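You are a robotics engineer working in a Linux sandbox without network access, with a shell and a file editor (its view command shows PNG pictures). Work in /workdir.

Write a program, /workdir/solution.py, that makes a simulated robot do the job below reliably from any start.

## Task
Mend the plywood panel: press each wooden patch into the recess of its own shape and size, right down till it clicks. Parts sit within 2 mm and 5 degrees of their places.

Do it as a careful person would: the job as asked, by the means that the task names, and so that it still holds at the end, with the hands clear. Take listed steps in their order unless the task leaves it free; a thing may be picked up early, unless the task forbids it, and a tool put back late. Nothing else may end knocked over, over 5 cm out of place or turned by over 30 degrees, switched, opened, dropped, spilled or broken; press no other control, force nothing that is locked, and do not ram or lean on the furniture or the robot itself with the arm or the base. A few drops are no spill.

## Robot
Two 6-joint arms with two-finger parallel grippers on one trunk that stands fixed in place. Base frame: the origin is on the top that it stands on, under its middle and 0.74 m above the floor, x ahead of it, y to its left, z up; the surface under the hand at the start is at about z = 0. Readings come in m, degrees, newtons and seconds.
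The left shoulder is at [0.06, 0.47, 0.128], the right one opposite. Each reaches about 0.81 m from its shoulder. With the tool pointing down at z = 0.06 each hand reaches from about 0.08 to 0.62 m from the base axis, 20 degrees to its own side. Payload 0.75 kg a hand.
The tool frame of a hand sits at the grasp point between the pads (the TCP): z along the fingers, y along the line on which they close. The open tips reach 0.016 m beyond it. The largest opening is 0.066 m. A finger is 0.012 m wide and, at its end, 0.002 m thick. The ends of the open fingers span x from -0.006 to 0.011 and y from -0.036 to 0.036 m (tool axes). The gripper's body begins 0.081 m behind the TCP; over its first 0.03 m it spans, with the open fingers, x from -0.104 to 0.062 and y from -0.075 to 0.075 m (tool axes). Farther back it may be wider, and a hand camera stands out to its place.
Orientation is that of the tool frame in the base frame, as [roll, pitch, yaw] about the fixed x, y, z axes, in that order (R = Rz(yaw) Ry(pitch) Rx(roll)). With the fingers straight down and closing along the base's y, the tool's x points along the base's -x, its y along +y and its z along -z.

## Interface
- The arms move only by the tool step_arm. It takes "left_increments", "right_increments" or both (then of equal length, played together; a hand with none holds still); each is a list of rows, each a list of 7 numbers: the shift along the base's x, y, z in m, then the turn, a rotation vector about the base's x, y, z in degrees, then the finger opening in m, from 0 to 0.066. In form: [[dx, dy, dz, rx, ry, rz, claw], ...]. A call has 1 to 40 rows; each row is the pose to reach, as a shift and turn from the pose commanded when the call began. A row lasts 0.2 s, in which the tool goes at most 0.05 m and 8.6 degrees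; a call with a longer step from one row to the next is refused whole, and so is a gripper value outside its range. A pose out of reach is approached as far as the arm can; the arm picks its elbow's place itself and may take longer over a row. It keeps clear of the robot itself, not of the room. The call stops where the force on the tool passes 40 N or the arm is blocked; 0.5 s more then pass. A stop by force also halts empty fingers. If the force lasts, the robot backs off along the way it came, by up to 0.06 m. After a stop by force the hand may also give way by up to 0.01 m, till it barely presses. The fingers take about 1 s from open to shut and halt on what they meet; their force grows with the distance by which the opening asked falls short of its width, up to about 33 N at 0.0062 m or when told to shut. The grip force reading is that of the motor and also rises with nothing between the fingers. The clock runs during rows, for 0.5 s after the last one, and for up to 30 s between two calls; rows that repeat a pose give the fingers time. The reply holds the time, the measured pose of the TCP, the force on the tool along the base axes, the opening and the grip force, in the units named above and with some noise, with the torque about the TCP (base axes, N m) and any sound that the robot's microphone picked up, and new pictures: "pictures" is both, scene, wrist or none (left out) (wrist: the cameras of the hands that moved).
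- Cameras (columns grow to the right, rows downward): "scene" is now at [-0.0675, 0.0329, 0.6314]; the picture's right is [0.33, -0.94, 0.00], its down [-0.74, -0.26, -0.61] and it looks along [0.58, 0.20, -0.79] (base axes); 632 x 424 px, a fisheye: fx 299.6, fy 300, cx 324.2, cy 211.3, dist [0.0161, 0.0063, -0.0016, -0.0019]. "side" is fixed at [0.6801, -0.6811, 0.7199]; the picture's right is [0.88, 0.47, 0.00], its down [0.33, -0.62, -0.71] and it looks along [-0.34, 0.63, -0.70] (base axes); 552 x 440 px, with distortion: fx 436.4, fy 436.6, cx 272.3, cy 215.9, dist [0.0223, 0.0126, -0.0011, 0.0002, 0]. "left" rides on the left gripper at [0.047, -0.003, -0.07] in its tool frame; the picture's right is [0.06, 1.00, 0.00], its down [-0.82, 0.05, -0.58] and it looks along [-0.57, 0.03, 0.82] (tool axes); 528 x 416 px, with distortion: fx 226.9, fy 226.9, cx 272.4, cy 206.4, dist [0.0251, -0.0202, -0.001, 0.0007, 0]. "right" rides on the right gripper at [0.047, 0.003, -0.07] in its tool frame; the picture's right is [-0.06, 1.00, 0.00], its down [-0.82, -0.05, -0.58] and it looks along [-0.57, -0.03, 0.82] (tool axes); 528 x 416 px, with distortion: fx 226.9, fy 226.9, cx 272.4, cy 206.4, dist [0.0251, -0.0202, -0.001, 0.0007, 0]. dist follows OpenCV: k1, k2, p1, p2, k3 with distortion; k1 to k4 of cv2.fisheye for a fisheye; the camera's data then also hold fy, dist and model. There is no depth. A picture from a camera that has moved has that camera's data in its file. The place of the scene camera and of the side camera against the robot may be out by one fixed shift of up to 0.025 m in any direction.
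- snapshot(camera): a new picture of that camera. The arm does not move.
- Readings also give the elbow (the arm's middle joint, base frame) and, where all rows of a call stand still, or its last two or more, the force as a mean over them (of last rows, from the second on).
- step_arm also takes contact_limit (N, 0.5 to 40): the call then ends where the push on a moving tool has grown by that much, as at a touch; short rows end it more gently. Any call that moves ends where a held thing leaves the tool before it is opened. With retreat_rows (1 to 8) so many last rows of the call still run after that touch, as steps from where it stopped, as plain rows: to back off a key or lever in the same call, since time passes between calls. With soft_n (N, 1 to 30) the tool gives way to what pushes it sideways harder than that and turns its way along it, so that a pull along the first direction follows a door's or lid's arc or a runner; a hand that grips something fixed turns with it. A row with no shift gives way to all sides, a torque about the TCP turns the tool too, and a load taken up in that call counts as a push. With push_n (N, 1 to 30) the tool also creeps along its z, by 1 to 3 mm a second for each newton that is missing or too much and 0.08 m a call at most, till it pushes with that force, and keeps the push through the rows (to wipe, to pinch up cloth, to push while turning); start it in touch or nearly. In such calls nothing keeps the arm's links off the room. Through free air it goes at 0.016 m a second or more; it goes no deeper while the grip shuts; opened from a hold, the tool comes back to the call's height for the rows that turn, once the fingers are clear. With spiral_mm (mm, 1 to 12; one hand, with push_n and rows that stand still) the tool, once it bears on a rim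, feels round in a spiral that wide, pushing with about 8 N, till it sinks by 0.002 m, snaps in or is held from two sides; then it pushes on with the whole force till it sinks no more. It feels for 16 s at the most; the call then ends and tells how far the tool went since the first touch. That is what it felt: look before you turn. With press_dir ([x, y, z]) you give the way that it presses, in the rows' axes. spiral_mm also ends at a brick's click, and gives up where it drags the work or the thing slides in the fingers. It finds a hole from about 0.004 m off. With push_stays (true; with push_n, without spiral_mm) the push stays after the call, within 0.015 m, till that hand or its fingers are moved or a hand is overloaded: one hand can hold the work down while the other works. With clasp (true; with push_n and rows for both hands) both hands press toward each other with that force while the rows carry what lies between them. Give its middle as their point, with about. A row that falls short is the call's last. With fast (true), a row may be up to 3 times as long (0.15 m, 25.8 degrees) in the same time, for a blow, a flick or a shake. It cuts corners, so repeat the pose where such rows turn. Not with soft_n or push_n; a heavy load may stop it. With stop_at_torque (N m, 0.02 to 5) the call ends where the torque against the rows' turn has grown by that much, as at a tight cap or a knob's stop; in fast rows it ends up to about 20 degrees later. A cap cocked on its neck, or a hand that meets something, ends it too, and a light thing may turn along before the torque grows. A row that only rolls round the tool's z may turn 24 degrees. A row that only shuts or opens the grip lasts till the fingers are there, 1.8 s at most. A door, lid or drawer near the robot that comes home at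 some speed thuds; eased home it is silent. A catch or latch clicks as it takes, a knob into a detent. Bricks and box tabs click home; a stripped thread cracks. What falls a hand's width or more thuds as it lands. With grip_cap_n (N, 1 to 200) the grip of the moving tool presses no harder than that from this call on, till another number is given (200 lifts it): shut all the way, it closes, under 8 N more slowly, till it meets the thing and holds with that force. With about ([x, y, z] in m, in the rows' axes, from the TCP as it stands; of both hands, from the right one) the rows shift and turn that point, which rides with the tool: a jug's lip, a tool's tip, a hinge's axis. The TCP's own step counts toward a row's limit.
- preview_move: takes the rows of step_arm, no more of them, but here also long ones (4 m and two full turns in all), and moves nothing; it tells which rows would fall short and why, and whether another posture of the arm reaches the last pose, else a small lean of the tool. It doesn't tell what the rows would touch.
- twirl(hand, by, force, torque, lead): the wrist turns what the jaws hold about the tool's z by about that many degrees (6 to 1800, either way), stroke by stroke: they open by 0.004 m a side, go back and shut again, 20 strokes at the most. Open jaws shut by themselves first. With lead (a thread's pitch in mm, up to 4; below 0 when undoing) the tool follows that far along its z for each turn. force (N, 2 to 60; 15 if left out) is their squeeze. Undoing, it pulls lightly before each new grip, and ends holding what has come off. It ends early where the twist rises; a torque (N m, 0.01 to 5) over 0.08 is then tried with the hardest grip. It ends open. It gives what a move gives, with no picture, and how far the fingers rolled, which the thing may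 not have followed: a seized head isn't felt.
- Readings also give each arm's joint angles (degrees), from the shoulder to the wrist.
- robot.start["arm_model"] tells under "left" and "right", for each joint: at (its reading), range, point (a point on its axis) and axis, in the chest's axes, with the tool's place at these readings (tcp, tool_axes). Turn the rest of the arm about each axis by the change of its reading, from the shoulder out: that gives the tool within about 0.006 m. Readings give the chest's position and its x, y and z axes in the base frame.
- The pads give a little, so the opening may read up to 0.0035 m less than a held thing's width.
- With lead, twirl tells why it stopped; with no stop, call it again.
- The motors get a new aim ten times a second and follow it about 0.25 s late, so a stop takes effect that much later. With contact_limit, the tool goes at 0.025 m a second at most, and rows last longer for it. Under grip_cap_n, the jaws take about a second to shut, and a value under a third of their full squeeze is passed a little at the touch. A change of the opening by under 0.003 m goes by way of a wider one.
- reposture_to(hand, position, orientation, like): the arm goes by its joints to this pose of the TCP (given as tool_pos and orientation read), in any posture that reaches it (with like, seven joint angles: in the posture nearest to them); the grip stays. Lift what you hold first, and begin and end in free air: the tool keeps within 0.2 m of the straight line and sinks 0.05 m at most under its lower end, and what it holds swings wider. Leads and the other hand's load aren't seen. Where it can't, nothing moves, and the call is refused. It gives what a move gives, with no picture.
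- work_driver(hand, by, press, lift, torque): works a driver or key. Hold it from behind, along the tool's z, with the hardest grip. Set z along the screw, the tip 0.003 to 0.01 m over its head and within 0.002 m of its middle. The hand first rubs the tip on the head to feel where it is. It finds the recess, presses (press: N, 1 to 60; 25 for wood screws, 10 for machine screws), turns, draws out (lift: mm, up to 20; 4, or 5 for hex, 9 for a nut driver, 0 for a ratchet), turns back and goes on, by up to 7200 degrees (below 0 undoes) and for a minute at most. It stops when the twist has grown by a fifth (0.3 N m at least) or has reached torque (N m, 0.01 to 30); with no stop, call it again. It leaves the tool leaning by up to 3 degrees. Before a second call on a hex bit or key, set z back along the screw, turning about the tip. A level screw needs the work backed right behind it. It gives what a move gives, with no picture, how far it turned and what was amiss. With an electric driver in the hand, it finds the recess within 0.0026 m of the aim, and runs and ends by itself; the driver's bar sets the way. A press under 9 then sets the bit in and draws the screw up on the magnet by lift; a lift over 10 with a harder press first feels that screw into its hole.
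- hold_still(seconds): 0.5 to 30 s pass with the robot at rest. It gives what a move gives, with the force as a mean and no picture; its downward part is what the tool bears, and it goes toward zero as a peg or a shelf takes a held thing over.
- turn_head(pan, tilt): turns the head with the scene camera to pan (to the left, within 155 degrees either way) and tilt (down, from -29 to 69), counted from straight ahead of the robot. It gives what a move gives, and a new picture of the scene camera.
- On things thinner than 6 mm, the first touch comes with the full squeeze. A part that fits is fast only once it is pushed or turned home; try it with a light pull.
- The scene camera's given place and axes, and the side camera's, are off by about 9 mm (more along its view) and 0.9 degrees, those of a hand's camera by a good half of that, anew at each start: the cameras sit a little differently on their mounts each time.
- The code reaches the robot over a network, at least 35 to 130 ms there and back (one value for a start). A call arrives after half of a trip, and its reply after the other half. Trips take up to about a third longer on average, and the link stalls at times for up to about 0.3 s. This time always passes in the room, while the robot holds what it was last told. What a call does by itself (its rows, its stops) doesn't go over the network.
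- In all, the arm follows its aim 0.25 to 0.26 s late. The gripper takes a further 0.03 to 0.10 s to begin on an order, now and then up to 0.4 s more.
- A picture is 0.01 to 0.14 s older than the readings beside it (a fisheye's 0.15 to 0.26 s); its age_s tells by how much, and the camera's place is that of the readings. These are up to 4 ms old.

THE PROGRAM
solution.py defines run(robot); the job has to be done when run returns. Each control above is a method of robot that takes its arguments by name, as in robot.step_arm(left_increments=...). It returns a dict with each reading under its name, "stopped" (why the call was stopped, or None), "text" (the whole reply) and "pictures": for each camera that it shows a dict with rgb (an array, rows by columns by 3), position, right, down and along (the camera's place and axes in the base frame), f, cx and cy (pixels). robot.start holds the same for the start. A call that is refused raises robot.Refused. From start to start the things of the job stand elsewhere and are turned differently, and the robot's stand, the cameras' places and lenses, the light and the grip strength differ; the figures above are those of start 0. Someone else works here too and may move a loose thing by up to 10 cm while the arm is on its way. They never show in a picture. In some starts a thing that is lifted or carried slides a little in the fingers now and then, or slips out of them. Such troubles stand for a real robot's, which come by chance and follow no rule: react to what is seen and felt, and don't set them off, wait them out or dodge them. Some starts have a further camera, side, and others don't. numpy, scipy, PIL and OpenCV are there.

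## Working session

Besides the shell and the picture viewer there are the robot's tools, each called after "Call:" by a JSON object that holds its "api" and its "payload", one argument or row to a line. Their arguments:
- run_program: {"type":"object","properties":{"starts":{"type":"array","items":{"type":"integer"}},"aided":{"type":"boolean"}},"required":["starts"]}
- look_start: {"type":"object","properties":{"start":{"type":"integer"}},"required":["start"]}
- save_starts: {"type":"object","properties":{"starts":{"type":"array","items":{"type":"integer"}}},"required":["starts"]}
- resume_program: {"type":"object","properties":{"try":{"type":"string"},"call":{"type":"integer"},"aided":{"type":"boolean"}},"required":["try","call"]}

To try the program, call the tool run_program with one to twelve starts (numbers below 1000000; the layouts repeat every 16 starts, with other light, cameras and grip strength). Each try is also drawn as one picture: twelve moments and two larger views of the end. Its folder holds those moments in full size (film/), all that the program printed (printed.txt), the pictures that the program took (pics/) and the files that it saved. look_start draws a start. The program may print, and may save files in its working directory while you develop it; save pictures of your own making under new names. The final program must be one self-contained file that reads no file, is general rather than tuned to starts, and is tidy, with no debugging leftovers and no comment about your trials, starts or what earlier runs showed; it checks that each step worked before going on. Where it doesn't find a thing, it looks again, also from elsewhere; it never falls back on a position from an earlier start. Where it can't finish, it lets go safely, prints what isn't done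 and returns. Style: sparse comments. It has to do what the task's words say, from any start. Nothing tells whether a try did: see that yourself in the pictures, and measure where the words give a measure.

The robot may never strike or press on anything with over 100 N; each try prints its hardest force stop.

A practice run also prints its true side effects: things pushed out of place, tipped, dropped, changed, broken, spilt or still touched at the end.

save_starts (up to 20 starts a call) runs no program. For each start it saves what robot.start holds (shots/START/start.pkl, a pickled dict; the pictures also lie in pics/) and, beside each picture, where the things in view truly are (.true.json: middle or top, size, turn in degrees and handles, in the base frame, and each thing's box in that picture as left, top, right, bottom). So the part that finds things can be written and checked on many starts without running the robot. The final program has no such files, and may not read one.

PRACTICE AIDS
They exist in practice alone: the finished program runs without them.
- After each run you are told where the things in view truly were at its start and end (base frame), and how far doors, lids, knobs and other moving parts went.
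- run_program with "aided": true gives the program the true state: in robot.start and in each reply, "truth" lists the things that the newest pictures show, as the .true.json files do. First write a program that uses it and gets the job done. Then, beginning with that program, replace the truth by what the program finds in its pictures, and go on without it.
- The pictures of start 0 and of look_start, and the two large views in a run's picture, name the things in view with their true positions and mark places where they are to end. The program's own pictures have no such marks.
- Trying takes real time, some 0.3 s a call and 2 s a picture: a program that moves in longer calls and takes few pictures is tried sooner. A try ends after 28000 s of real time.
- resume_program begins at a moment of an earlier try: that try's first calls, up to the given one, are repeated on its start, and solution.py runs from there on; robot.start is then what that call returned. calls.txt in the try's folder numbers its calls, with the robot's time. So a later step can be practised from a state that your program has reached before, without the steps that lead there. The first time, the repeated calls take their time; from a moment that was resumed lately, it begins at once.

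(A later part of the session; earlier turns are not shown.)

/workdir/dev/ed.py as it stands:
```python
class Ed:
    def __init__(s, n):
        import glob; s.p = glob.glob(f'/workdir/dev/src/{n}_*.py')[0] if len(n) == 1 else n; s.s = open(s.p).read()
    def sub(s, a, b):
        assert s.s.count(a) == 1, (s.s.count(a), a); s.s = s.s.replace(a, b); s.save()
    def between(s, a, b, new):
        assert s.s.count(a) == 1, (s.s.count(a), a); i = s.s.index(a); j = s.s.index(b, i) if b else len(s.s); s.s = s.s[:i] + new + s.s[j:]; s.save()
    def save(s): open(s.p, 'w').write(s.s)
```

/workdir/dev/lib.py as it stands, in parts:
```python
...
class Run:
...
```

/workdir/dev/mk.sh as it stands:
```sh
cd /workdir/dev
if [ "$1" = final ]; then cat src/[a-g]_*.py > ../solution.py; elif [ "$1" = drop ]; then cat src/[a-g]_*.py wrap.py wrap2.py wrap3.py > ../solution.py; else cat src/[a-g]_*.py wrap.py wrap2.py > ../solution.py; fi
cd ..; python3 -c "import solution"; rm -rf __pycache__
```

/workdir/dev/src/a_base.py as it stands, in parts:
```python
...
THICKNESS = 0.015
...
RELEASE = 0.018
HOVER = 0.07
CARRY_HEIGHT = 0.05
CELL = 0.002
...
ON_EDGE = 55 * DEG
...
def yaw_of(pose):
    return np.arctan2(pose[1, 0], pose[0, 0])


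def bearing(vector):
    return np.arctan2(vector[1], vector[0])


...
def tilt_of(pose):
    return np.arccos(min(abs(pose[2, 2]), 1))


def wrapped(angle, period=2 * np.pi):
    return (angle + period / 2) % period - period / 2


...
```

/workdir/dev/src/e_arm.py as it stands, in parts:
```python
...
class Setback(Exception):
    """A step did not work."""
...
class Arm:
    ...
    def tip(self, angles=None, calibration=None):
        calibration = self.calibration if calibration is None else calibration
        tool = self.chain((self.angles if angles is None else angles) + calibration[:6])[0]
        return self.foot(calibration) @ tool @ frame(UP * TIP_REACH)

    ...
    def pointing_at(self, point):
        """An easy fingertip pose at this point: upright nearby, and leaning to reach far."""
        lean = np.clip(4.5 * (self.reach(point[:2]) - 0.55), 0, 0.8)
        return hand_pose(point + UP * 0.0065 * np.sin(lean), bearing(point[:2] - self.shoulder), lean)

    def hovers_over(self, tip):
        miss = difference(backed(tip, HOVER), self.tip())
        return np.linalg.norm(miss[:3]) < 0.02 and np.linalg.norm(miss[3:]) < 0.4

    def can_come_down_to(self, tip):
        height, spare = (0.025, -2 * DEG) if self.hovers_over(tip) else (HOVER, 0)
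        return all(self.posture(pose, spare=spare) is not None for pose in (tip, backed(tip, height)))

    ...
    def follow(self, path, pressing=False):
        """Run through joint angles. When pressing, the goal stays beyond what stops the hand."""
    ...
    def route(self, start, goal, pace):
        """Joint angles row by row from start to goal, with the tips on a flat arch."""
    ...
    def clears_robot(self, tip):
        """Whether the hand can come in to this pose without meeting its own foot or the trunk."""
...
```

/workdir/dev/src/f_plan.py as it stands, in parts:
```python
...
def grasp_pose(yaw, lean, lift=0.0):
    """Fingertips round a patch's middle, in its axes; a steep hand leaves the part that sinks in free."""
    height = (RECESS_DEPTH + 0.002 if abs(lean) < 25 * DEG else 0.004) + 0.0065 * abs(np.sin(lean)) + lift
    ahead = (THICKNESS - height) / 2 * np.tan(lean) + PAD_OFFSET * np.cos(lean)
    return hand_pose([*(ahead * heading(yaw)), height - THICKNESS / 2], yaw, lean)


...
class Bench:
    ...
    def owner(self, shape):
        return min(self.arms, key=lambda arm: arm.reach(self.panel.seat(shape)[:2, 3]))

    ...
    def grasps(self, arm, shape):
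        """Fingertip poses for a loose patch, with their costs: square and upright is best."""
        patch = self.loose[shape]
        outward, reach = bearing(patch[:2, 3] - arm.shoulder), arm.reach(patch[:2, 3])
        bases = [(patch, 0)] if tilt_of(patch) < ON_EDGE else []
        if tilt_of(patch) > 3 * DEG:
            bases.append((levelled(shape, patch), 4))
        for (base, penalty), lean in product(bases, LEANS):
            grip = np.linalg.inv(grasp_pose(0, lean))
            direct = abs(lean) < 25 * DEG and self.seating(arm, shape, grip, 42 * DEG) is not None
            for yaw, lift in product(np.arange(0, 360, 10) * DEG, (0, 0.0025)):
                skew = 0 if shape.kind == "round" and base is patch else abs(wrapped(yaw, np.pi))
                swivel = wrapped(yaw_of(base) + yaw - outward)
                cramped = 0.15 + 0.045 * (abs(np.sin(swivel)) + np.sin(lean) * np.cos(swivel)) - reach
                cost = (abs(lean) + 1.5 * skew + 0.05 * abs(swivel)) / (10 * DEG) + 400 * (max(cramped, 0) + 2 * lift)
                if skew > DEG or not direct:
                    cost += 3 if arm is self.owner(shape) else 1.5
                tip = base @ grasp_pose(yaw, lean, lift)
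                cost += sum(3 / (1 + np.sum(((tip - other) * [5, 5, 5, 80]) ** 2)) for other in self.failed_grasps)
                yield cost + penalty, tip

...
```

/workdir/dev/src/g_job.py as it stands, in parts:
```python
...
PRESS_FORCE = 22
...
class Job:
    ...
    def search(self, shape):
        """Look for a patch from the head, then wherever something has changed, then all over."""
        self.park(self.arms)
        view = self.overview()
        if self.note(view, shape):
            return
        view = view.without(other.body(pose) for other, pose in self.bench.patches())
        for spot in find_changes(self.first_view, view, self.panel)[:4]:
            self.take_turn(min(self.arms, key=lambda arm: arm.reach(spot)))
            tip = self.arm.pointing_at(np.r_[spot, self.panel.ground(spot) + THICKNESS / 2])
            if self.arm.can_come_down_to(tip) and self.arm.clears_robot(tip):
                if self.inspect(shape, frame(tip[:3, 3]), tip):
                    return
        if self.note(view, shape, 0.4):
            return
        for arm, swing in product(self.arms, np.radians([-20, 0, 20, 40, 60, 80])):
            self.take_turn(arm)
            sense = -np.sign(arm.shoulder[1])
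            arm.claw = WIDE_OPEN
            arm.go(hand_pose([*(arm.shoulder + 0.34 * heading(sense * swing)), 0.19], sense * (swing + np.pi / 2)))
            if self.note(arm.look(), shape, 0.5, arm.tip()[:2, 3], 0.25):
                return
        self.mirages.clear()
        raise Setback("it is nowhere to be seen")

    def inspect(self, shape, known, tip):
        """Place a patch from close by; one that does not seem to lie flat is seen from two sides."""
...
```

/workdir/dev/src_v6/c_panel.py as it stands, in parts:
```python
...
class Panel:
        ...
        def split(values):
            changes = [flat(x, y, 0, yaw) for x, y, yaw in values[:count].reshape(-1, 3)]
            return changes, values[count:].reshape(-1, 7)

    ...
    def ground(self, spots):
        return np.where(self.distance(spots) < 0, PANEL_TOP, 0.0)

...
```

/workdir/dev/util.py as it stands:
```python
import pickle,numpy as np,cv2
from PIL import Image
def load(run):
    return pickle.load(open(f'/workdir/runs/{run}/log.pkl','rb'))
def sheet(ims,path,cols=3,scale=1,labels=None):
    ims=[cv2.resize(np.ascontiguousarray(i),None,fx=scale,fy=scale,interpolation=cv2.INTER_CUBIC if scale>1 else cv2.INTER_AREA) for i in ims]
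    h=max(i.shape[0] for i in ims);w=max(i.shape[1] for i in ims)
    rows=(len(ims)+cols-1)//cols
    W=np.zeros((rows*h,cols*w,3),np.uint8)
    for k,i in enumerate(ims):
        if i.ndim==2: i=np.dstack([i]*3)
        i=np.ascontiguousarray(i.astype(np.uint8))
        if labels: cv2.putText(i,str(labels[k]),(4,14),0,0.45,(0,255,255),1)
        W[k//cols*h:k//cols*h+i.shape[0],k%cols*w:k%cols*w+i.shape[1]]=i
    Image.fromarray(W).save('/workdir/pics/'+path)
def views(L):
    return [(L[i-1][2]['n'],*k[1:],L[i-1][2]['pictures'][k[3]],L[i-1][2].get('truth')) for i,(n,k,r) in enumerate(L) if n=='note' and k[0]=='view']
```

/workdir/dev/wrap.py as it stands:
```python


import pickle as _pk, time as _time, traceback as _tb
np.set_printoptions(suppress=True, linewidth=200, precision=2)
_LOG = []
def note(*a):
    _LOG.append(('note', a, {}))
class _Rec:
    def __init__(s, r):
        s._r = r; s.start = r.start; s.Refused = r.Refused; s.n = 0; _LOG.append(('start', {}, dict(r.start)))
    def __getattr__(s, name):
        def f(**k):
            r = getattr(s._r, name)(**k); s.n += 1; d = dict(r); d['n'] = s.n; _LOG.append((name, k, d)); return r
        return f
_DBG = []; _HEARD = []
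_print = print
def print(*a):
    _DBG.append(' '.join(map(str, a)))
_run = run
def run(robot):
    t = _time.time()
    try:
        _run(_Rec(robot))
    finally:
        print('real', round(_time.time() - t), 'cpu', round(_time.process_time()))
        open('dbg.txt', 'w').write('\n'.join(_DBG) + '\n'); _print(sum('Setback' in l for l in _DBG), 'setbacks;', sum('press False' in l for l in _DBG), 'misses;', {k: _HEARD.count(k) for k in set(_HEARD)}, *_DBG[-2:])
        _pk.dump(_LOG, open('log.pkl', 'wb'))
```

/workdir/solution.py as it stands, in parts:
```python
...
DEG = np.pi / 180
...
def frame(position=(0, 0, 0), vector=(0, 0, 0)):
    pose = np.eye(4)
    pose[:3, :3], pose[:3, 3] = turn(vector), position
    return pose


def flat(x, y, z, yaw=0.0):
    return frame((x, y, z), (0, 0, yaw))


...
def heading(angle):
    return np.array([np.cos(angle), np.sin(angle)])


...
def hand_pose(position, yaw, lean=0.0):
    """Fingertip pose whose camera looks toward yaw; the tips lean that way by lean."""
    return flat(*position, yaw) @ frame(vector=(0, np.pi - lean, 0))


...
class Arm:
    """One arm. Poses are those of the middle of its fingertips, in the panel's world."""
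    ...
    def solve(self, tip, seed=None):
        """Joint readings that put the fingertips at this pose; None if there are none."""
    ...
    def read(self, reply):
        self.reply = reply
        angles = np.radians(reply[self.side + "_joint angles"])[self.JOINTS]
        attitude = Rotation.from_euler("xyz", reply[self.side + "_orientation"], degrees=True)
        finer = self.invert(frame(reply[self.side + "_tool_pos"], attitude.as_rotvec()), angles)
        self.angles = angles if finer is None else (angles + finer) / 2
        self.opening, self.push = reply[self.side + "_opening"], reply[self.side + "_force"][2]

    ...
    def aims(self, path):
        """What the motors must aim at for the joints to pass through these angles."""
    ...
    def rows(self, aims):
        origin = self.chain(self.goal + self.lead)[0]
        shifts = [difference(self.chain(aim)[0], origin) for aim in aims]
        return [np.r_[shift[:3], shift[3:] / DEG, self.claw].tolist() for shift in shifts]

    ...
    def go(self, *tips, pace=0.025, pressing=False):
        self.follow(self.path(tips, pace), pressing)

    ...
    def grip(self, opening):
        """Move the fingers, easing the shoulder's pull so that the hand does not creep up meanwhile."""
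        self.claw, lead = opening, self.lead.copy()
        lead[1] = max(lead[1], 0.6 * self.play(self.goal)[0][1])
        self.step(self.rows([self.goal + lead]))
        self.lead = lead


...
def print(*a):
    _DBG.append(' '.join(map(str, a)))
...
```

View /workdir/pics/c4.png

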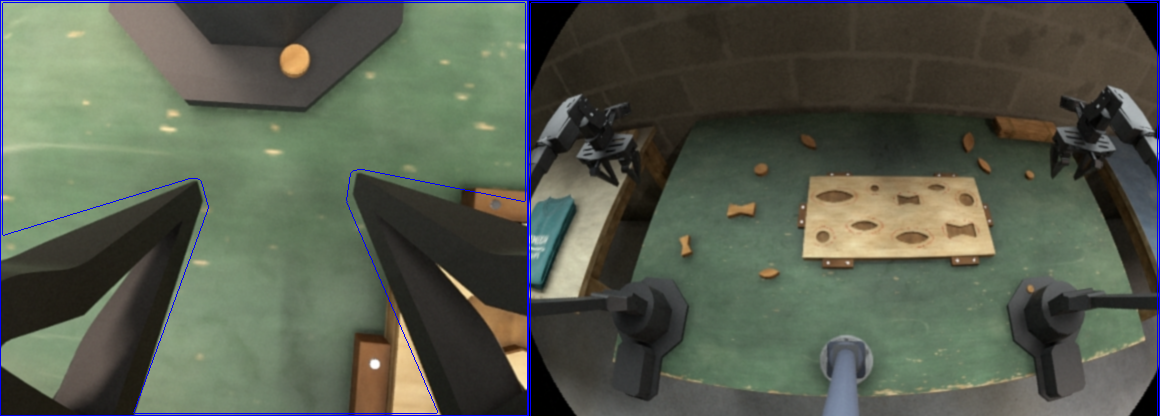

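```bash
cd /workdir/dev; python3 - <<'E'
from ed import Ed
e=Ed('e')
e.sub('''        """Work the tips onto a nearby pose, using the wrist for the last millimetres."""''','''        """Work the tips onto a nearby pose, using the wrist for the last millimetres; a touch ends it."""''')
e.sub('''            if (np.r_[sideways, abs(miss[2:])] < leeway * np.r_[across, height, 0.025, 0.025, 20 * across]).all():
                return True
''','''            close = np.r_[sideways, abs(miss[2:])] < leeway * np.r_[across, height, 0.025, 0.025, 20 * across]
            if close.all() or self.push > TOUCH_FORCE:
                return
''')
e.sub('''            self.follow(self.route(self.angles, self.angles + change, 0.01))
        return False
''','''            self.follow(self.route(self.angles, self.angles + change, 0.01))
''')
g=Ed('g')
g.sub('''PRESS_FORCE = 22
RIM_FORCE = 12
''','')
g.sub('else RIM_FORCE)','else TOUCH_FORCE)')
g.sub('''        aim[:3, 3] = tip[:3, 3]
''','''        if arm.push > TOUCH_FORCE:
            raise Setback("something lies in the way")
        aim[:3, 3] = tip[:3, 3]
''')
a=Ed('a')
a.sub('''CELL = 0.002
''','''TOUCH_FORCE, PRESS_FORCE = 12, 22
CELL = 0.002
''')
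E
sh mk.sh; cp -r src src_v7
```

```text
(no output)
```

Call:
{"api": "run_program", "payload": {
  "starts": [128,129,130,131,132,133,134,135,136,137,138,139]
}}

```text
start 128: the program ran to its end; ended at 648 s after 429 calls; force stops 0; side effects: none; picture: runs/021_start128/film.png
truly, at the start (base frame, m): large boat patch middle [0.564, -0.307, 0.008], turned -31.0 degrees; small round patch middle [0.23, -0.389, 0.008], turned -51.0 degrees; small butterfly patch middle [0.275, 0.369, 0.008], turned 8.0 degrees; tiny boat patch middle [0.28, 0.276, 0.008], turned -122.0 degrees; large round patch middle [0.351, 0.288, 0.008], turned -70.0 degrees; medium round patch middle [0.574, -0.389, 0.008], turned 75.0 degrees; small boat patch middle [0.473, -0.365, 0.008], turned -111.0 degrees; medium boat patch middle [0.641, 0.06, 0.008], turned -147.0 degrees; large butterfly patch middle [0.462, 0.292, 0.008], turned 68.0 degrees; plywood panel middle [0.35, -0.08, 0.009], turned -90.0 degrees
truly, at the end (base frame, m): large boat patch middle [0.401, 0.081, 0.02], turned 90.0 degrees; small round patch middle [0.427, -0.023, 0.02], turned -33.0 degrees; small butterfly patch middle [0.389, -0.109, 0.02], turned -89.0 degrees; tiny boat patch middle [0.431, -0.191, 0.02], turned -90.0 degrees; large round patch middle [0.391, -0.269, 0.02], turned -170.0 degrees; medium round patch middle [0.283, 0.105, 0.02], turned 172.0 degrees; small boat patch middle [0.313, 0.007, 0.02], turned -90.0 degrees; medium boat patch middle [0.279, -0.106, 0.02], turned 90.0 degrees; large butterfly patch middle [0.297, -0.233, 0.02], turned 90.0 degrees; plywood panel middle [0.349, -0.081, 0.009], turned -90.0 degrees
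1 setbacks; 1 misses; {'snap': 9} All patches have clicked into their recesses. real 702 cpu 30

start 129: the program ran to its end; ended at 696 s after 423 calls; force stops 0; side effects: none; picture: runs/021_start129/film.png
truly, at the start (base frame, m): large boat patch middle [0.524, -0.346, 0.008], turned -51.0 degrees; small round patch middle [0.221, -0.409, 0.008], turned -159.0 degrees; small butterfly patch middle [0.337, 0.427, 0.008], turned 37.0 degrees; tiny boat patch middle [0.185, 0.358, 0.008], turned 178.0 degrees; large round patch middle [0.508, 0.395, 0.008], turned 80.0 degrees; medium round patch middle [0.386, -0.532, 0.008], turned 56.0 degrees; small boat patch middle [0.389, -0.382, 0.008], turned 97.0 degrees; medium boat patch middle [0.562, 0.246, 0.008], turned -178.0 degrees; large butterfly patch middle [0.309, 0.32, 0.008], turned -30.0 degrees; plywood panel middle [0.3, -0.03, 0.009], turned -90.0 degrees
truly, at the end (base frame, m): large boat patch middle [0.352, 0.131, 0.02], turned 90.0 degrees; small round patch middle [0.377, 0.027, 0.02], turned -62.0 degrees; small butterfly patch middle [0.339, -0.059, 0.02], turned -90.0 degrees; tiny boat patch middle [0.381, -0.141, 0.02], turned 90.0 degrees; large round patch middle [0.341, -0.219, 0.02], turned -16.0 degrees; medium round patch middle [0.234, 0.155, 0.02], turned 179.0 degrees; small boat patch middle [0.264, 0.057, 0.02], turned 89.0 degrees; medium boat patch middle [0.229, -0.056, 0.02], turned 90.0 degrees; large butterfly patch middle [0.247, -0.183, 0.02], turned -90.0 degrees; taped trimmings bundle middle [0.66, -0.55, 0.02], turned -89.0 degrees
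0 setbacks; 1 misses; {'snap': 9} All patches have clicked into their recesses. real 799 cpu 29

start 130: the program ran to its end; ended at 641 s after 392 calls; force stops 0; side effects: none; picture: runs/021_start130/film.png
truly, at the start (base frame, m): large boat patch middle [0.487, -0.401, 0.008], turned -150.0 degrees; small round patch middle [0.295, -0.33, 0.008], turned 66.0 degrees; small butterfly patch middle [0.241, 0.448, 0.008], turned -13.0 degrees; tiny boat patch middle [0.242, 0.282, 0.008], turned -39.0 degrees; large round patch middle [0.331, 0.433, 0.008], turned 176.0 degrees; medium round patch middle [0.457, -0.482, 0.008], turned -12.0 degrees; small boat patch middle [0.344, -0.412, 0.008], turned -114.0 degrees; medium boat patch middle [0.435, 0.401, 0.008], turned 17.0 degrees; large butterfly patch middle [0.484, 0.285, 0.008], turned -8.0 degrees; plywood panel middle [0.35, -0.03, 0.009], turned -90.0 degrees
truly, at the end (base frame, m): large boat patch middle [0.402, 0.132, 0.02], turned -90.0 degrees; small round patch middle [0.428, 0.028, 0.02], turned 140.0 degrees; small butterfly patch middle [0.39, -0.058, 0.02], turned -90.0 degrees; tiny boat patch middle [0.432, -0.14, 0.02], turned -89.0 degrees; large round patch middle [0.392, -0.218, 0.02], turned 70.0 degrees; medium round patch middle [0.284, 0.156, 0.02], turned 92.0 degrees; small boat patch middle [0.314, 0.058, 0.02], turned -90.0 degrees; medium boat patch middle [0.28, -0.055, 0.02], turned -90.0 degrees; large butterfly patch middle [0.298, -0.182, 0.02], turned -90.0 degrees
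0 setbacks; 0 misses; {'snap': 9} All patches have clicked into their recesses. real 733 cpu 30

start 131: the program ran to its end; ended at 1434 s after 6116 calls; force stops 0; side effects: none; picture: runs/021_start131/film.png
truly, at the start (base frame, m): large boat patch middle [0.425, -0.566, 0.008], turned -175.0 degrees; small round patch middle [0.156, -0.38, 0.008], turned 176.0 degrees; small butterfly patch middle [0.198, 0.394, 0.008], turned -29.0 degrees; tiny boat patch middle [0.232, 0.239, 0.008], turned -25.0 degrees; large round patch middle [0.409, 0.283, 0.008], turned -20.0 degrees; medium round patch middle [0.332, -0.591, 0.008], turned 14.0 degrees; small boat patch middle [0.353, -0.42, 0.008], turned 140.0 degrees; medium boat patch middle [0.578, 0.186, 0.008], turned -106.0 degrees; large butterfly patch middle [0.413, 0.2, 0.008], turned -151.0 degrees; plywood panel middle [0.35, -0.13, 0.009], turned -90.0 degrees
truly, at the end (base frame, m): large boat patch middle [0.403, 0.032, 0.02], turned -90.0 degrees; small round patch middle [0.163, -0.475, 0.008], turned -177.0 degrees; small butterfly patch middle [0.39, -0.158, 0.02], turned -90.0 degrees; tiny boat patch middle [0.432, -0.24, 0.02], turned -89.0 degrees; large round patch middle [0.392, -0.318, 0.02], turned -122.0 degrees; medium round patch middle [0.285, 0.056, 0.02], turned 103.0 degrees; small boat patch middle [0.314, -0.042, 0.02], turned -90.0 degrees; medium boat patch middle [0.28, -0.155, 0.02], turned 90.0 degrees; large butterfly patch middle [0.298, -0.282, 0.02], turned 90.0 degrees; plywood panel middle [0.35, -0.13, 0.009], turned -90.0 degrees
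12 setbacks; 0 misses; {'snap': 8} Not done: the small round patch is not home real 3301 cpu 303

start 132: the program ran to its end; ended at 637 s after 406 calls; force stops 0; side effects: none; picture: runs/021_start132/film.png
truly, at the start (base frame, m): large boat patch middle [0.484, -0.417, 0.008], turned -16.0 degrees; small round patch middle [0.19, -0.394, 0.008], turned 59.0 degrees; small butterfly patch middle [0.183, 0.337, 0.008], turned 21.0 degrees; tiny boat patch middle [0.074, 0.143, 0.008], turned -80.0 degrees; large round patch middle [0.399, 0.319, 0.008], turned -155.0 degrees; medium round patch middle [0.281, -0.486, 0.008], turned -114.0 degrees; small boat patch middle [0.314, -0.386, 0.008], turned 161.0 degrees; medium boat patch middle [0.476, 0.178, 0.008], turned -118.0 degrees; large butterfly patch middle [0.356, 0.225, 0.008], turned -6.0 degrees; plywood panel middle [0.3, -0.08, 0.009], turned -90.0 degrees
truly, at the end (base frame, m): large boat patch middle [0.352, 0.082, 0.02], turned 90.0 degrees; small round patch middle [0.378, -0.022, 0.02], turned 76.0 degrees; small butterfly patch middle [0.34, -0.108, 0.02], turned 90.0 degrees; tiny boat patch middle [0.382, -0.19, 0.02], turned -89.0 degrees; large round patch middle [0.342, -0.268, 0.02], turned 123.0 degrees; medium round patch middle [0.234, 0.106, 0.02], turned -18.0 degrees; small boat patch middle [0.264, 0.008, 0.02], turned -90.0 degrees; medium boat patch middle [0.23, -0.105, 0.02], turned 90.0 degrees; large butterfly patch middle [0.248, -0.232, 0.02], turned 90.0 degrees; taped trimmings bundle middle [0.66, -0.6, 0.02], turned -89.0 degrees; plywood panel middle [0.3, -0.08, 0.009], turned -90.0 degrees
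1 setbacks; 0 misses; {'snap': 9} All patches have clicked into their recesses. real 736 cpu 29

start 133: the program ran to its end; ended at 604 s after 381 calls; force stops 0; side effects: none; picture: runs/021_start133/film.png
truly, at the start (base frame, m): large boat patch middle [0.506, -0.411, 0.008], turned 10.0 degrees; small round patch middle [0.227, -0.395, 0.008], turned 80.0 degrees; small butterfly patch middle [0.217, 0.266, 0.008], turned -154.0 degrees; tiny boat patch middle [0.206, 0.144, 0.008], turned -96.0 degrees; large round patch middle [0.413, 0.306, 0.008], turned 66.0 degrees; medium round patch middle [0.295, -0.525, 0.008], turned 20.0 degrees; small boat patch middle [0.286, -0.418, 0.008], turned -90.0 degrees; medium boat patch middle [0.513, 0.286, 0.008], turned 44.0 degrees; large butterfly patch middle [0.394, 0.207, 0.008], turned -93.0 degrees; plywood panel middle [0.35, -0.13, 0.009], turned -90.0 degrees
truly, at the end (base frame, m): large boat patch middle [0.402, 0.032, 0.02], turned 90.0 degrees; small round patch middle [0.428, -0.072, 0.02], turned 92.0 degrees; small butterfly patch middle [0.39, -0.158, 0.02], turned 90.0 degrees; tiny boat patch middle [0.432, -0.24, 0.02], turned -90.0 degrees; large round patch middle [0.392, -0.318, 0.02], turned -36.0 degrees; medium round patch middle [0.284, 0.056, 0.02], turned -148.0 degrees; small boat patch middle [0.314, -0.042, 0.02], turned -89.0 degrees; medium boat patch middle [0.28, -0.155, 0.02], turned -90.0 degrees; large butterfly patch middle [0.298, -0.282, 0.02], turned -90.0 degrees; plywood panel middle [0.35, -0.13, 0.009], turned -90.0 degrees
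1 setbacks; 0 misses; {'snap': 9} All patches have clicked into their recesses. real 652 cpu 28

start 134: the program ran to its end; ended at 619 s after 370 calls; force stops 1, the hardest at 40 N; side effects: none; picture: runs/021_start134/film.png
truly, at the start (base frame, m): large boat patch middle [0.629, -0.389, 0.008], turned -21.0 degrees; small round patch middle [0.185, -0.447, 0.008], turned 127.0 degrees; small butterfly patch middle [0.256, 0.414, 0.008], turned -156.0 degrees; tiny boat patch middle [0.192, 0.176, 0.008], turned 99.0 degrees; large round patch middle [0.507, 0.247, 0.008], turned -146.0 degrees; medium round patch middle [0.496, -0.569, 0.008], turned 39.0 degrees; small boat patch middle [0.526, -0.413, 0.008], turned 22.0 degrees; medium boat patch middle [0.62, 0.12, 0.008], turned -140.0 degrees; large butterfly patch middle [0.366, 0.277, 0.008], turned -87.0 degrees; plywood panel middle [0.35, -0.13, 0.009], turned -90.0 degrees
truly, at the end (base frame, m): large boat patch middle [0.402, 0.033, 0.02], turned 90.0 degrees; small round patch middle [0.428, -0.071, 0.02], turned -114.0 degrees; small butterfly patch middle [0.39, -0.157, 0.02], turned 90.0 degrees; tiny boat patch middle [0.432, -0.239, 0.02], turned 90.0 degrees; large round patch middle [0.392, -0.317, 0.02], turned 106.0 degrees; medium round patch middle [0.285, 0.057, 0.02], turned -141.0 degrees; small boat patch middle [0.314, -0.041, 0.02], turned 90.0 degrees; medium boat patch middle [0.28, -0.154, 0.02], turned 90.0 degrees; large butterfly patch middle [0.298, -0.281, 0.02], turned -90.0 degrees; plywood panel middle [0.35, -0.129, 0.009], turned -90.0 degrees
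1 setbacks; 0 misses; {'pop': 1, 'snap': 10} All patches have clicked into their recesses. real 649 cpu 27

start 135: the program ran to its end; ended at 657 s after 425 calls; force stops 0; side effects: none; picture: runs/021_start135/film.png
truly, at the start (base frame, m): large boat patch middle [0.435, -0.441, 0.008], turned -84.0 degrees; small round patch middle [0.176, -0.482, 0.008], turned -12.0 degrees; small butterfly patch middle [0.13, 0.357, 0.008], turned -50.0 degrees; tiny boat patch middle [0.276, 0.242, 0.008], turned 70.0 degrees; large round patch middle [0.332, 0.355, 0.008], turned 57.0 degrees; medium round patch middle [0.353, -0.553, 0.008], turned 102.0 degrees; small boat patch middle [0.345, -0.436, 0.008], turned -150.0 degrees; medium boat patch middle [0.59, 0.179, 0.008], turned 25.0 degrees; large butterfly patch middle [0.369, 0.232, 0.008], turned -130.0 degrees; plywood panel middle [0.35, -0.13, 0.009], turned -90.0 degrees
truly, at the end (base frame, m): large boat patch middle [0.403, 0.031, 0.02], turned 90.0 degrees; small round patch middle [0.428, -0.073, 0.02], turned 50.0 degrees; small butterfly patch middle [0.39, -0.159, 0.02], turned 90.0 degrees; tiny boat patch middle [0.432, -0.241, 0.02], turned 90.0 degrees; large round patch middle [0.392, -0.319, 0.02], turned -55.0 degrees; medium round patch middle [0.285, 0.056, 0.02], turned 167.0 degrees; small boat patch middle [0.314, -0.042, 0.02], turned -90.0 degrees; medium boat patch middle [0.28, -0.155, 0.02], turned -90.0 degrees; large butterfly patch middle [0.298, -0.282, 0.02], turned 90.0 degrees; plywood panel middle [0.35, -0.131, 0.009], turned -90.0 degrees
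0 setbacks; 0 misses; {'snap': 9} All patches have clicked into their recesses. real 752 cpu 29

start 136: the program ran to its end; ended at 705 s after 455 calls; force stops 0; side effects: none; picture: runs/021_start136/film.png
truly, at the start (base frame, m): large boat patch middle [0.371, -0.398, 0.008], turned 7.0 degrees; small round patch middle [0.228, -0.353, 0.008], turned -89.0 degrees; small butterfly patch middle [0.204, 0.407, 0.008], turned -49.0 degrees; tiny boat patch middle [0.129, 0.293, 0.008], turned -91.0 degrees; large round patch middle [0.331, 0.314, 0.008], turned 174.0 degrees; medium round patch middle [0.486, -0.527, 0.008], turned -101.0 degrees; small boat patch middle [0.141, -0.357, 0.008], turned -112.0 degrees; medium boat patch middle [0.471, 0.343, 0.008], turned 155.0 degrees; large butterfly patch middle [0.238, 0.289, 0.008], turned 134.0 degrees; plywood panel middle [0.3, -0.03, 0.009], turned -90.0 degrees
truly, at the end (base frame, m): large boat patch middle [0.353, 0.133, 0.02], turned 90.0 degrees; small round patch middle [0.379, 0.029, 0.02], turned -19.0 degrees; small butterfly patch middle [0.341, -0.057, 0.02], turned 89.0 degrees; tiny boat patch middle [0.382, -0.139, 0.02], turned -90.0 degrees; large round patch middle [0.342, -0.217, 0.02], turned 45.0 degrees; medium round patch middle [0.235, 0.157, 0.02], turned 5.0 degrees; small boat patch middle [0.265, 0.059, 0.02], turned 90.0 degrees; medium boat patch middle [0.231, -0.054, 0.02], turned 90.0 degrees; large butterfly patch middle [0.248, -0.181, 0.02], turned 90.0 degrees; taped trimmings bundle middle [0.66, -0.55, 0.02], turned -89.0 degrees
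2 setbacks; 3 misses; {'snap': 9} All patches have clicked into their recesses. real 786 cpu 33

start 137: the program ran to its end; ended at 559 s after 343 calls; force stops 0; side effects: none; picture: runs/021_start137/film.png
truly, at the start (base frame, m): large boat patch middle [0.53, -0.326, 0.008], turned -167.0 degrees; small round patch middle [0.209, -0.412, 0.008], turned 1.0 degrees; small butterfly patch middle [0.281, 0.285, 0.008], turned -180.0 degrees; tiny boat patch middle [0.211, 0.211, 0.008], turned -178.0 degrees; large round patch middle [0.36, 0.371, 0.008], turned 153.0 degrees; medium round patch middle [0.385, -0.606, 0.008], turned 129.0 degrees; small boat patch middle [0.421, -0.437, 0.008], turned 5.0 degrees; medium boat patch middle [0.508, 0.247, 0.008], turned -65.0 degrees; large butterfly patch middle [0.328, 0.193, 0.008], turned 69.0 degrees; plywood panel middle [0.3, -0.13, 0.009], turned -90.0 degrees
truly, at the end (base frame, m): large boat patch middle [0.352, 0.032, 0.02], turned 90.0 degrees; small round patch middle [0.378, -0.072, 0.02], turned 36.0 degrees; small butterfly patch middle [0.34, -0.158, 0.02], turned 90.0 degrees; tiny boat patch middle [0.382, -0.24, 0.02], turned 90.0 degrees; large round patch middle [0.342, -0.318, 0.02], turned 36.0 degrees; medium round patch middle [0.234, 0.056, 0.02], turned -137.0 degrees; small boat patch middle [0.264, -0.042, 0.02], turned 90.0 degrees; medium boat patch middle [0.23, -0.155, 0.02], turned -90.0 degrees; large butterfly patch middle [0.248, -0.282, 0.02], turned 90.0 degrees; plywood panel middle [0.3, -0.13, 0.009], turned -90.0 degrees
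0 setbacks; 0 misses; {'snap': 9} All patches have clicked into their recesses. real 619 cpu 24

start 138: the program ran to its end; ended at 656 s after 398 calls; force stops 0; side effects: none; picture: runs/021_start138/film.png
truly, at the start (base frame, m): large boat patch middle [0.567, -0.339, 0.008], turned 90.0 degrees; small round patch middle [0.177, -0.503, 0.008], turned 164.0 degrees; small butterfly patch middle [0.236, 0.362, 0.008], turned 164.0 degrees; tiny boat patch middle [0.096, 0.191, 0.008], turned -30.0 degrees; large round patch middle [0.392, 0.366, 0.008], turned -38.0 degrees; medium round patch middle [0.279, -0.48, 0.008], turned -156.0 degrees; small boat patch middle [0.346, -0.405, 0.008], turned -94.0 degrees; medium boat patch middle [0.594, 0.251, 0.008], turned 147.0 degrees; large butterfly patch middle [0.386, 0.245, 0.008], turned -143.0 degrees; plywood panel middle [0.3, -0.08, 0.009], turned -90.0 degrees
truly, at the end (base frame, m): large boat patch middle [0.351, 0.081, 0.02], turned 90.0 degrees; small round patch middle [0.377, -0.023, 0.02], turned 153.0 degrees; small butterfly patch middle [0.339, -0.109, 0.02], turned 90.0 degrees; tiny boat patch middle [0.381, -0.191, 0.02], turned -91.0 degrees; large round patch middle [0.341, -0.269, 0.02], turned -154.0 degrees; medium round patch middle [0.233, 0.105, 0.02], turned -59.0 degrees; small boat patch middle [0.263, 0.007, 0.02], turned -90.0 degrees; medium boat patch middle [0.229, -0.106, 0.02], turned 90.0 degrees; large butterfly patch middle [0.247, -0.233, 0.02], turned 90.0 degrees; taped trimmings bundle middle [0.66, -0.6, 0.02], turned -89.0 degrees
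1 setbacks; 1 misses; {'snap': 10, 'pop': 1} All patches have clicked into their recesses. real 711 cpu 30

start 139: the program ran to its end; ended at 623 s after 390 calls; force stops 0; side effects: none; picture: runs/021_start139/film.png
truly, at the start (base frame, m): large boat patch middle [0.568, -0.25, 0.008], turned 135.0 degrees; small round patch middle [0.151, -0.265, 0.008], turned -82.0 degrees; small butterfly patch middle [0.26, 0.438, 0.008], turned 102.0 degrees; tiny boat patch middle [0.253, 0.312, 0.008], turned 136.0 degrees; large round patch middle [0.441, 0.384, 0.008], turned 177.0 degrees; medium round patch middle [0.358, -0.502, 0.008], turned -107.0 degrees; small boat patch middle [0.319, -0.384, 0.008], turned 94.0 degrees; medium boat patch middle [0.528, 0.26, 0.008], turned -2.0 degrees; large butterfly patch middle [0.358, 0.306, 0.008], turned 116.0 degrees; plywood panel middle [0.3, -0.03, 0.009], turned -90.0 degrees
truly, at the end (base frame, m): large boat patch middle [0.352, 0.132, 0.02], turned -90.0 degrees; small round patch middle [0.378, 0.028, 0.02], turned -35.0 degrees; small butterfly patch middle [0.34, -0.058, 0.02], turned 90.0 degrees; tiny boat patch middle [0.382, -0.14, 0.02], turned 91.0 degrees; large round patch middle [0.342, -0.218, 0.02], turned 66.0 degrees; medium round patch middle [0.234, 0.156, 0.02], turned 2.0 degrees; small boat patch middle [0.264, 0.058, 0.02], turned 90.0 degrees; medium boat patch middle [0.23, -0.055, 0.02], turned -90.0 degrees; large butterfly patch middle [0.248, -0.182, 0.02], turned 90.0 degrees; taped trimmings bundle middle [0.66, -0.55, 0.02], turned -89.0 degrees
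0 setbacks; 0 misses; {'snap': 9} All patches have clicked into their recesses. real 680 cpu 28
```

```bash
cd /workdir/dev; python3 story.py 021_start131 "small round" | head -24; grep -n "^right" ../runs/021_start131/dbg.txt; cat > probe.py <<'E'


def run(robot):
    arm = Arm(robot, "right", lambda s: None)
    arm.go(hand_pose([*(arm.shoulder + [0.24, 0]), 0.15], 0))
    def ok(r, z, b, psi, lam, op):
        tip = flat(*(arm.shoulder + r * heading(b)), z, b) @ frame(vector=(0, lam, 0)) @ hand_pose([0, 0, 0], psi)
        q = arm.solve(tip)
        if q is None: return 'noik'
        q0 = arm.solve(frame([*(0.06 * heading(b)), 0.03]) @ tip)
        if q0 is None: return 'noik'
        arm.claw = op
        path = arm.route(arm.goal, q0, 0.05)[::-4][::-1] + [q]
        t = robot.preview_move(right_increments=arm.rows(arm.aims(path)))['text']
        return True if 'fall short' not in t else t
    for op in (0.0, 0.03):
        for psi in (0, 45, 90, 135, 165):
            row = []
            for lam in (0, 20, 36, 50, 70):
                lo, hi, why = 0.04, 0.2, ''
                for _ in range(6):
                    m = (lo + hi) / 2; res = ok(m, 0.008, 0, psi * DEG, lam * DEG, op)
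                    if res is True: hi = m
                    else: lo = m; why = res
                row.append(f'{hi * 1e3:.0f}' + ('' if "robot's body" in why else '(' + why[40:100] + ')'))
            print(op, psi, row)
    for b in (-60, -30, 30, 60, 90):
        for z in (0.008, 0.03, 0.06):
            lo, hi, why = 0.04, 0.2, ''
            for _ in range(6):
                m = (lo + hi) / 2; res = ok(m, z, b * DEG, 0, 36 * DEG, 0.03)
                if res is True: hi = m
                else: lo = m; why = res
            print(b, z, round(hi * 1e3), end='; ')
E
cat src/[a-e]_*.py probe.py > ../solution.py
```

```text
|101
 [102] grasp right patch [ 128.8 -359. 7.4 0. -0. -2.1] r 0.135 lean -20 open 38 [ 41. -10. 147. 0. 63. 5.] 0.2s
 [104] seen small round 0.95
 [104] inspect True 
 [105] grasp right patch [ 129.8 -358.2 7. -0. -0. -2.8] r 0.136 lean -20 open 38 [ 45. -10. 147. -2. 63. 0.] 0.2s
 [110] settle None 4 [-0.24 -1.07 0.08 0.3 -0.87 -0.04]
 [112] shut 0.0 seen 0.44 [ 1. 1.5 -3.1 -18.7 -0.3 -57.9] z 6.5
Setback with the small round patch: the fingers shut on nothing
|116
 [116] SEARCH
 [118] seen large boat 0.88, large round 0.88, medium boat 0.80, tiny boat 0.83, small butterfly 0.79, medium round 0.77, small round 0.65, tiny boat 
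 [118] CHANGES [[138.0, -458.0]]
 [119] seen small round 0.65, tiny boat 0.62
Setback with the small round patch: no hand can get at it
|638
 [638] SEARCH
 [639] seen large boat 0.86, large round 0.86, tiny boat 0.84, medium boat 0.81, small butterfly 0.79, medium round 0.75, small round 0.69
Setback with the small round patch: no hand can get at it
|1435
 [1435] SEARCH
 [1437] seen small round 0.66
 [1437] CHANGES [[137.0, -458.0]]
 [1438] seen small round 0.66
Setback with the small round patch: no hand can get at it
9:right [ -0.22   0.06   0.12   1.01  -0.91  -2.49  -4.65  -4.69  -3.6    0.05  -0.07  -0.06 -28.86  20.53   0.17  -0.03   0.03  -0.02]
```

Call:
{"api": "resume_program", "payload": {
  "try": "021_start131",
  "call": 2
}}

```text
start 131: the program ran to its end; ended at 54 s after 392 calls; force stops 0; side effects: none; picture: runs/022_start131/film.png
truly, at the start (base frame, m): large boat patch middle [0.425, -0.566, 0.008], turned -175.0 degrees; small round patch middle [0.156, -0.38, 0.008], turned 176.0 degrees; small butterfly patch middle [0.198, 0.394, 0.008], turned -29.0 degrees; tiny boat patch middle [0.232, 0.239, 0.008], turned -25.0 degrees; large round patch middle [0.409, 0.283, 0.008], turned -20.0 degrees; medium round patch middle [0.332, -0.591, 0.008], turned 14.0 degrees; small boat patch middle [0.353, -0.42, 0.008], turned 140.0 degrees; medium boat patch middle [0.578, 0.186, 0.008], turned -106.0 degrees; large butterfly patch middle [0.413, 0.2, 0.008], turned -151.0 degrees; plywood panel middle [0.35, -0.13, 0.009], turned -90.0 degrees
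truly, at the end (base frame, m): large boat patch middle [0.425, -0.566, 0.008], turned -175.0 degrees; small round patch middle [0.156, -0.38, 0.008], turned 176.0 degrees; small butterfly patch middle [0.198, 0.394, 0.008], turned -29.0 degrees; tiny boat patch middle [0.232, 0.239, 0.008], turned -25.0 degrees; large round patch middle [0.409, 0.283, 0.008], turned -20.0 degrees; medium round patch middle [0.332, -0.591, 0.008], turned 14.0 degrees; small boat patch middle [0.353, -0.42, 0.008], turned 140.0 degrees; medium boat patch middle [0.578, 0.186, 0.008], turned -106.0 degrees; large butterfly patch middle [0.413, 0.2, 0.008], turned -151.0 degrees; plywood panel middle [0.35, -0.13, 0.009], turned -90.0 degrees
0.0 0 ['138', '115', '108', '105', '88']
0.0 45 ['175', '150', '135', '130', '120']
0.0 90 ['175', '150', '140', '135', '125']
0.0 135 ['175', '148', '132', '128', '120']
0.0 165 ['158', '125', '115', '110', '103']
0.03 0 ['138', '115', '108', '105', '88']
0.03 45 ['175', '150', '135', '130', '120']
0.03 90 ['175', '150', '140', '135', '125']
0.03 135 ['175', '148', '132', '128', '120']
0.03 165 ['158', '125', '115', '110', '103']
-60 0.008 110; -60 0.03 120; -60 0.06 120; -30 0.008 110; -30 0.03 120; -30 0.06 120; 30 0.008 108; 30 0.03 120; 30 0.06 120; 60 0.008 108; 60 0.03 120; 60 0.06 120; 90 0.008 105; 90 0.03 115; 90 0.06 115;
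```

```bash
cd /workdir/dev; python3 - <<'E'
s=open('probe.py').read()
s=s.replace('''    for op in (0.0, 0.03):
        for psi in (0, 45, 90, 135, 165):''','''    for op in (0.0, 0.028, 0.05):
        arm.grip(op); arm.grip(op)
        for psi in (0, 20, 90):''').replace('(0, 20, 36, 50, 70)','(0, 20, 30, 36, 43)')
s=s[:s.index('    for b in (-60')]
open('probe.py','w').write(s)
E
cat src/[a-e]_*.py probe.py > ../solution.py; cd ../runs; grep -l "" 01[3-9]_*/dbg.txt 02[01]_*/dbg.txt | wc -l; grep -h -E "Setback.*(not round|shut on nothing|not where)" 01[78]_*/dbg.txt 021_*/dbg.txt | sort | uniq -c
```

```text
86
      3 Setback with the large butterfly patch: the fingers are not round it
      1 Setback with the large round patch: the fingers are not round it
      1 Setback with the medium boat patch: the fingers are not round it
      2 Setback with the medium round patch: the fingers are not round it
      3 Setback with the small boat patch: the fingers are not round it
      2 Setback with the small round patch: the fingers are not round it
      1 Setback with the small round patch: the fingers shut on nothing
      4 Setback with the tiny boat patch: the fingers are not round it
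```

Call:
{"api": "resume_program", "payload": {
  "try": "021_start131",
  "call": 2
}}

```text
start 131: the program ran to its end; ended at 44 s after 278 calls; force stops 0; side effects: none; picture: runs/023_start131/film.png
truly, at the start (base frame, m): large boat patch middle [0.425, -0.566, 0.008], turned -175.0 degrees; small round patch middle [0.156, -0.38, 0.008], turned 176.0 degrees; small butterfly patch middle [0.198, 0.394, 0.008], turned -29.0 degrees; tiny boat patch middle [0.232, 0.239, 0.008], turned -25.0 degrees; large round patch middle [0.409, 0.283, 0.008], turned -20.0 degrees; medium round patch middle [0.332, -0.591, 0.008], turned 14.0 degrees; small boat patch middle [0.353, -0.42, 0.008], turned 140.0 degrees; medium boat patch middle [0.578, 0.186, 0.008], turned -106.0 degrees; large butterfly patch middle [0.413, 0.2, 0.008], turned -151.0 degrees; plywood panel middle [0.35, -0.13, 0.009], turned -90.0 degrees
truly, at the end (base frame, m): large boat patch middle [0.425, -0.566, 0.008], turned -175.0 degrees; small round patch middle [0.156, -0.38, 0.008], turned 176.0 degrees; small butterfly patch middle [0.198, 0.394, 0.008], turned -29.0 degrees; tiny boat patch middle [0.232, 0.239, 0.008], turned -25.0 degrees; large round patch middle [0.409, 0.283, 0.008], turned -20.0 degrees; medium round patch middle [0.332, -0.591, 0.008], turned 14.0 degrees; small boat patch middle [0.353, -0.42, 0.008], turned 140.0 degrees; medium boat patch middle [0.578, 0.186, 0.008], turned -106.0 degrees; large butterfly patch middle [0.413, 0.2, 0.008], turned -151.0 degrees; plywood panel middle [0.35, -0.13, 0.009], turned -90.0 degrees
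0.0 0 ['140', '115', '110', '108', '108']
0.0 20 ['143', '120', '110', '108', '105']
0.0 90 ['145', '118', '110', '110', '108']
0.028 0 ['140', '115', '113', '110', '108']
0.028 20 ['150', '125', '118', '118', '113']
0.028 90 ['155', '132', '125', '122', '120']
0.05 0 ['140', '115', '113', '108', '108']
0.05 20 ['153', '128', '122', '120', '118']
0.05 90 ['167', '143', '135', '132', '130']
```

```bash
cd /workdir/dev; ls ../shots | tr '\n' ' '; ls ../shots/3 ../shots/3/pics; cat > c9.py <<'E'
from lib import *
import json,os
# moves by the other person in aided runs: a lying patch that jumps between two consecutive replies
for d in sorted(glob.glob('/workdir/runs/0*')):
    if not os.path.exists(d+'/log.pkl'): continue
    try: L=load(d.split('/')[-1])
    except Exception as e: continue
    last={}
    for e in L:
        if e[0]=='note' or not isinstance(e[2],dict): continue
        for t in e[2].get('truth') or []:
            if 'patch' not in t['name']: continue
            c=np.array(t['centre']); p=last.get(t['name'])
            if p is not None and p[1]>=e[2].get('n',0)-1 and abs(p[0][2]-.008)<.001 and abs(c[2]-.008)<.002 and np.linalg.norm(c-p[0])>0.025:
                print(d[-12:],e[2].get('n'),t['name'],p[0][:2]*1e3,c[:2]*1e3,round(np.linalg.norm(c-p[0])*1e3))
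            last[t['name']]=(c,e[2].get('n',0))
E
timeout 500 python3 c9.py
```

```text
0 1 10 11 12 13 14 15 2 3 4 5 6 7 8 9 ../shots/3:
pics
start.pkl

../shots/3/pics:
000_left.json
000_left.png
000_left.true.json
000_right.json
000_right.png
000_right.true.json
000_scene.json
000_scene.png
000_scene.true.json
000_side.json
000_side.png
000_side.true.json
s/011_start7 425 small butterfly patch [130. 357.] [146. 320.] 40
/013_start22 91 medium boat patch [145.  22.] [148.  90.] 68
/013_start24 247 small boat patch [ 141. -357.] [ 197. -372.] 58
/013_start24 248 small boat patch [ 197. -372.] [ 225. -379.] 29
/013_start29 551 large butterfly patch [151.  16.] [133.  74.] 61
/013_start29 552 large butterfly patch [133.  74.] [123. 105.] 33
/014_start17 81 medium boat patch [562. 246.] [610. 179.] 82
/014_start20 123 small boat patch [ 314. -386.] [ 285. -450.] 70
/014_start21 62 tiny boat patch [206. 144.] [276. 172.] 75
/014_start25 337 medium round patch [ 385. -606.] [ 358. -514.] 96
/014_start42 152 large butterfly patch [386. 245.] [293. 281.] 100
/014_start45 190 small boat patch [ 387. -447.] [ 451. -501.] 84
/015_start52 62 medium round patch [136. -12.] [73. 53.] 91
/016_start65 123 small boat patch [ 389. -382.] [ 355. -465.] 90
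/016_start72 60 large boat patch [121.  36.] [117.  78.] 42
/016_start72 61 large boat patch [117.  78.] [114. 106.] 28
/016_start73 224 large boat patch [ 530. -326.] [ 502. -381.] 62
/016_start74 39 medium round patch [ 279. -480.] [ 253. -415.] 70
/019_start82 378 large boat patch [ 277. -310.] [ 196. -320.] 82
/019_start92 75 tiny boat patch [151. 142.] [124. 195.] 59
/020_start64 350 large butterfly patch [155.  11.] [159. -16.] 27
/020_start67 142 small round patch [ 156. -380.] [  88. -345.] 76
/020_start86 39 small round patch [ 185. -447.] [ 133. -438.] 53
/020_start93 306 small butterfly patch [156.   6.] [176. -92.] 100
```

```bash
cd /workdir/dev; python3 - <<'E'
import json,glob,numpy as np
rng=np.random.default_rng(0); res={}
for s in range(16):
    P={}
    for f in glob.glob(f'/workdir/shots/{s}/pics/*.true.json'):
        j=json.load(open(f)); j=j if isinstance(j,list) else j.get('things',j)
        for t in j:
            if 'patch' in t['name']: P[t['name']]=np.array(t['centre'][:2])
    for n,p in P.items():
        a=rng.uniform(0,2*np.pi,4000); d=rng.uniform(.05,.1,4000); q=p+d[:,None]*np.c_[np.cos(a),np.sin(a)]
        r=np.minimum(np.linalg.norm(q-[.06,.47],axis=1),np.linalg.norm(q-[.06,-.47],axis=1))
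        ok=r>0.075
        res.setdefault(n,[]).append([(r[ok]<x).mean() for x in (0.09,0.104,0.112,0.13)]+[(r[ok]>x).mean() for x in (0.72,0.75,0.78)])
for n,v in res.items(): print(n,(np.mean(v,0)*100).round(1))
print((np.mean([np.mean(v,0) for v in res.values()],0)*45).round(2))
E
```

```text
large boat patch [0. 0. 0. 0. 0. 0. 0.]
small round patch [ 4.4  9.2 12.2 19.4  0.   0.   0. ]
small butterfly patch [ 1.8  4.4  6.2 10.8  0.   0.   0. ]
tiny boat patch [0.9 1.9 2.6 4.4 0.  0.  0. ]
large round patch [0. 0. 0. 0. 0. 0. 0.]
medium round patch [0.  0.  0.  0.2 0.  0.  0. ]
small boat patch [0.6 1.1 1.4 1.9 0.  0.  0. ]
medium boat patch [0.  0.  0.  0.  3.9 1.9 0.5]
large butterfly patch [0. 0. 0. 0. 0. 0. 0.]
[0.39 0.83 1.12 1.83 0.2  0.1  0.03]
```

```bash
cd /workdir/dev; python3 - <<'E'
from ed import Ed
f=Ed('f')
f.sub('''        bases = [(patch, 0)] if tilt_of(patch) < ON_EDGE else []
''','''        shifts = np.arange(0, np.clip(0.135 - reach, 0.001, 0.55 * shape.length), 0.0025)  # away from the foot
        bases = [(patch, 0)] if tilt_of(patch) < ON_EDGE else []
''')
f.between('''            for yaw, lift in product(np.arange(0, 360, 10)''','''                cost += sum(3 /''','''            for yaw, lift, shift in product(np.arange(0, 360, 10) * DEG, (0, 0.0025), shifts):
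                swivel = wrapped(yaw_of(base) + yaw - outward)
                sideways, inward = abs(np.sin(swivel)), -np.sin(lean) * np.cos(swivel)
                if reach + shift < max(FOOT_RADIUS, UPRIGHT_REACH - 0.012 - 0.075 * inward) + 0.015 * sideways:
                    continue
                skew = 0 if shape.kind == "round" and base is patch else abs(wrapped(yaw, np.pi))
                cramped = max(UPRIGHT_REACH + 0.045 * (sideways - inward) - reach, 0)
                cost = (abs(lean) + 1.5 * skew + 0.05 * abs(swivel)) / (10 * DEG) + 400 * (cramped + shift + 2 * lift)
                if skew > DEG or not direct:
                    cost += 3 if arm is self.owner(shape) else 1.5
                tip = flat(*(shift * heading(outward)), 0) @ base @ grasp_pose(yaw, lean, lift)
''')
a=Ed('a')
a.sub('''HOVER = 0.07
''','''FOOT_RADIUS, UPRIGHT_REACH = 0.108, 0.15  # how near to its shoulder a leaning and an upright hand get
HOVER = 0.07
''')
e=Ed('e')
e.between('''        """An easy fingertip pose at this point''','''    def hovers_over''','''        """An easy fingertip pose at this point: upright and off the foot nearby, leaning to reach far."""
        reach, outward = self.reach(point[:2]), bearing(point[:2] - self.shoulder)
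        lean = np.clip(4.5 * (reach - 0.55), 0, 0.8)
        spot = self.shoulder + max(reach, UPRIGHT_REACH) * heading(outward)
        return hand_pose([*spot, point[2] + 0.0065 * np.sin(lean)], outward, lean)

''')
g=Ed('g')
g.sub('''            tip = self.arm.pointing_at(np.r_[spot, self.panel.ground(spot) + THICKNESS / 2])
            if self.arm.can_come_down_to(tip) and self.arm.clears_robot(tip):
                if self.inspect(shape, frame(tip[:3, 3]), tip):
                    return
''','''            place = flat(*spot, self.panel.ground(spot) + THICKNESS / 2)
            tip = self.arm.pointing_at(place[:3, 3])
            if self.arm.can_come_down_to(tip) and self.arm.clears_robot(tip) and self.inspect(shape, place, tip):
                return
''')
E
sh mk.sh; python3 story.py 021 | grep '!' | grep -v start131; python3 - <<'E'
from lib import *
R=Run('21.134')
for n,(name,k,rep) in R.calls.items():
    if rep.get('stopped'): print(n,rep['stopped'])
E
```

```text
start128 medium boat |59 !the fingers are not ro |78 rest |99 CLICK
start132 tiny boat |76 rest |97 !the fingers are not ro |113 CLICK
start133 medium round |34 !the fingers are not ro |46 CLICK
start134 medium boat |54 !the force on the tool  |70 rest |92 CLICK
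start134 medium round |304 CLICK !POP
start136 large round |75 rest |95 !the fingers are not ro |107 rest |132 CLICK
start136 small butterfly |394 !the held thing left th |410 CLICK
start138 tiny boat |78 !the fingers are not ro |89 rest |113 CLICK !POP CLICK
66 stopped in row 1 (left hand): the force on the tool passed its limit at 40 N (the readings are from after the stop); the commanded pose is now the measured one
```

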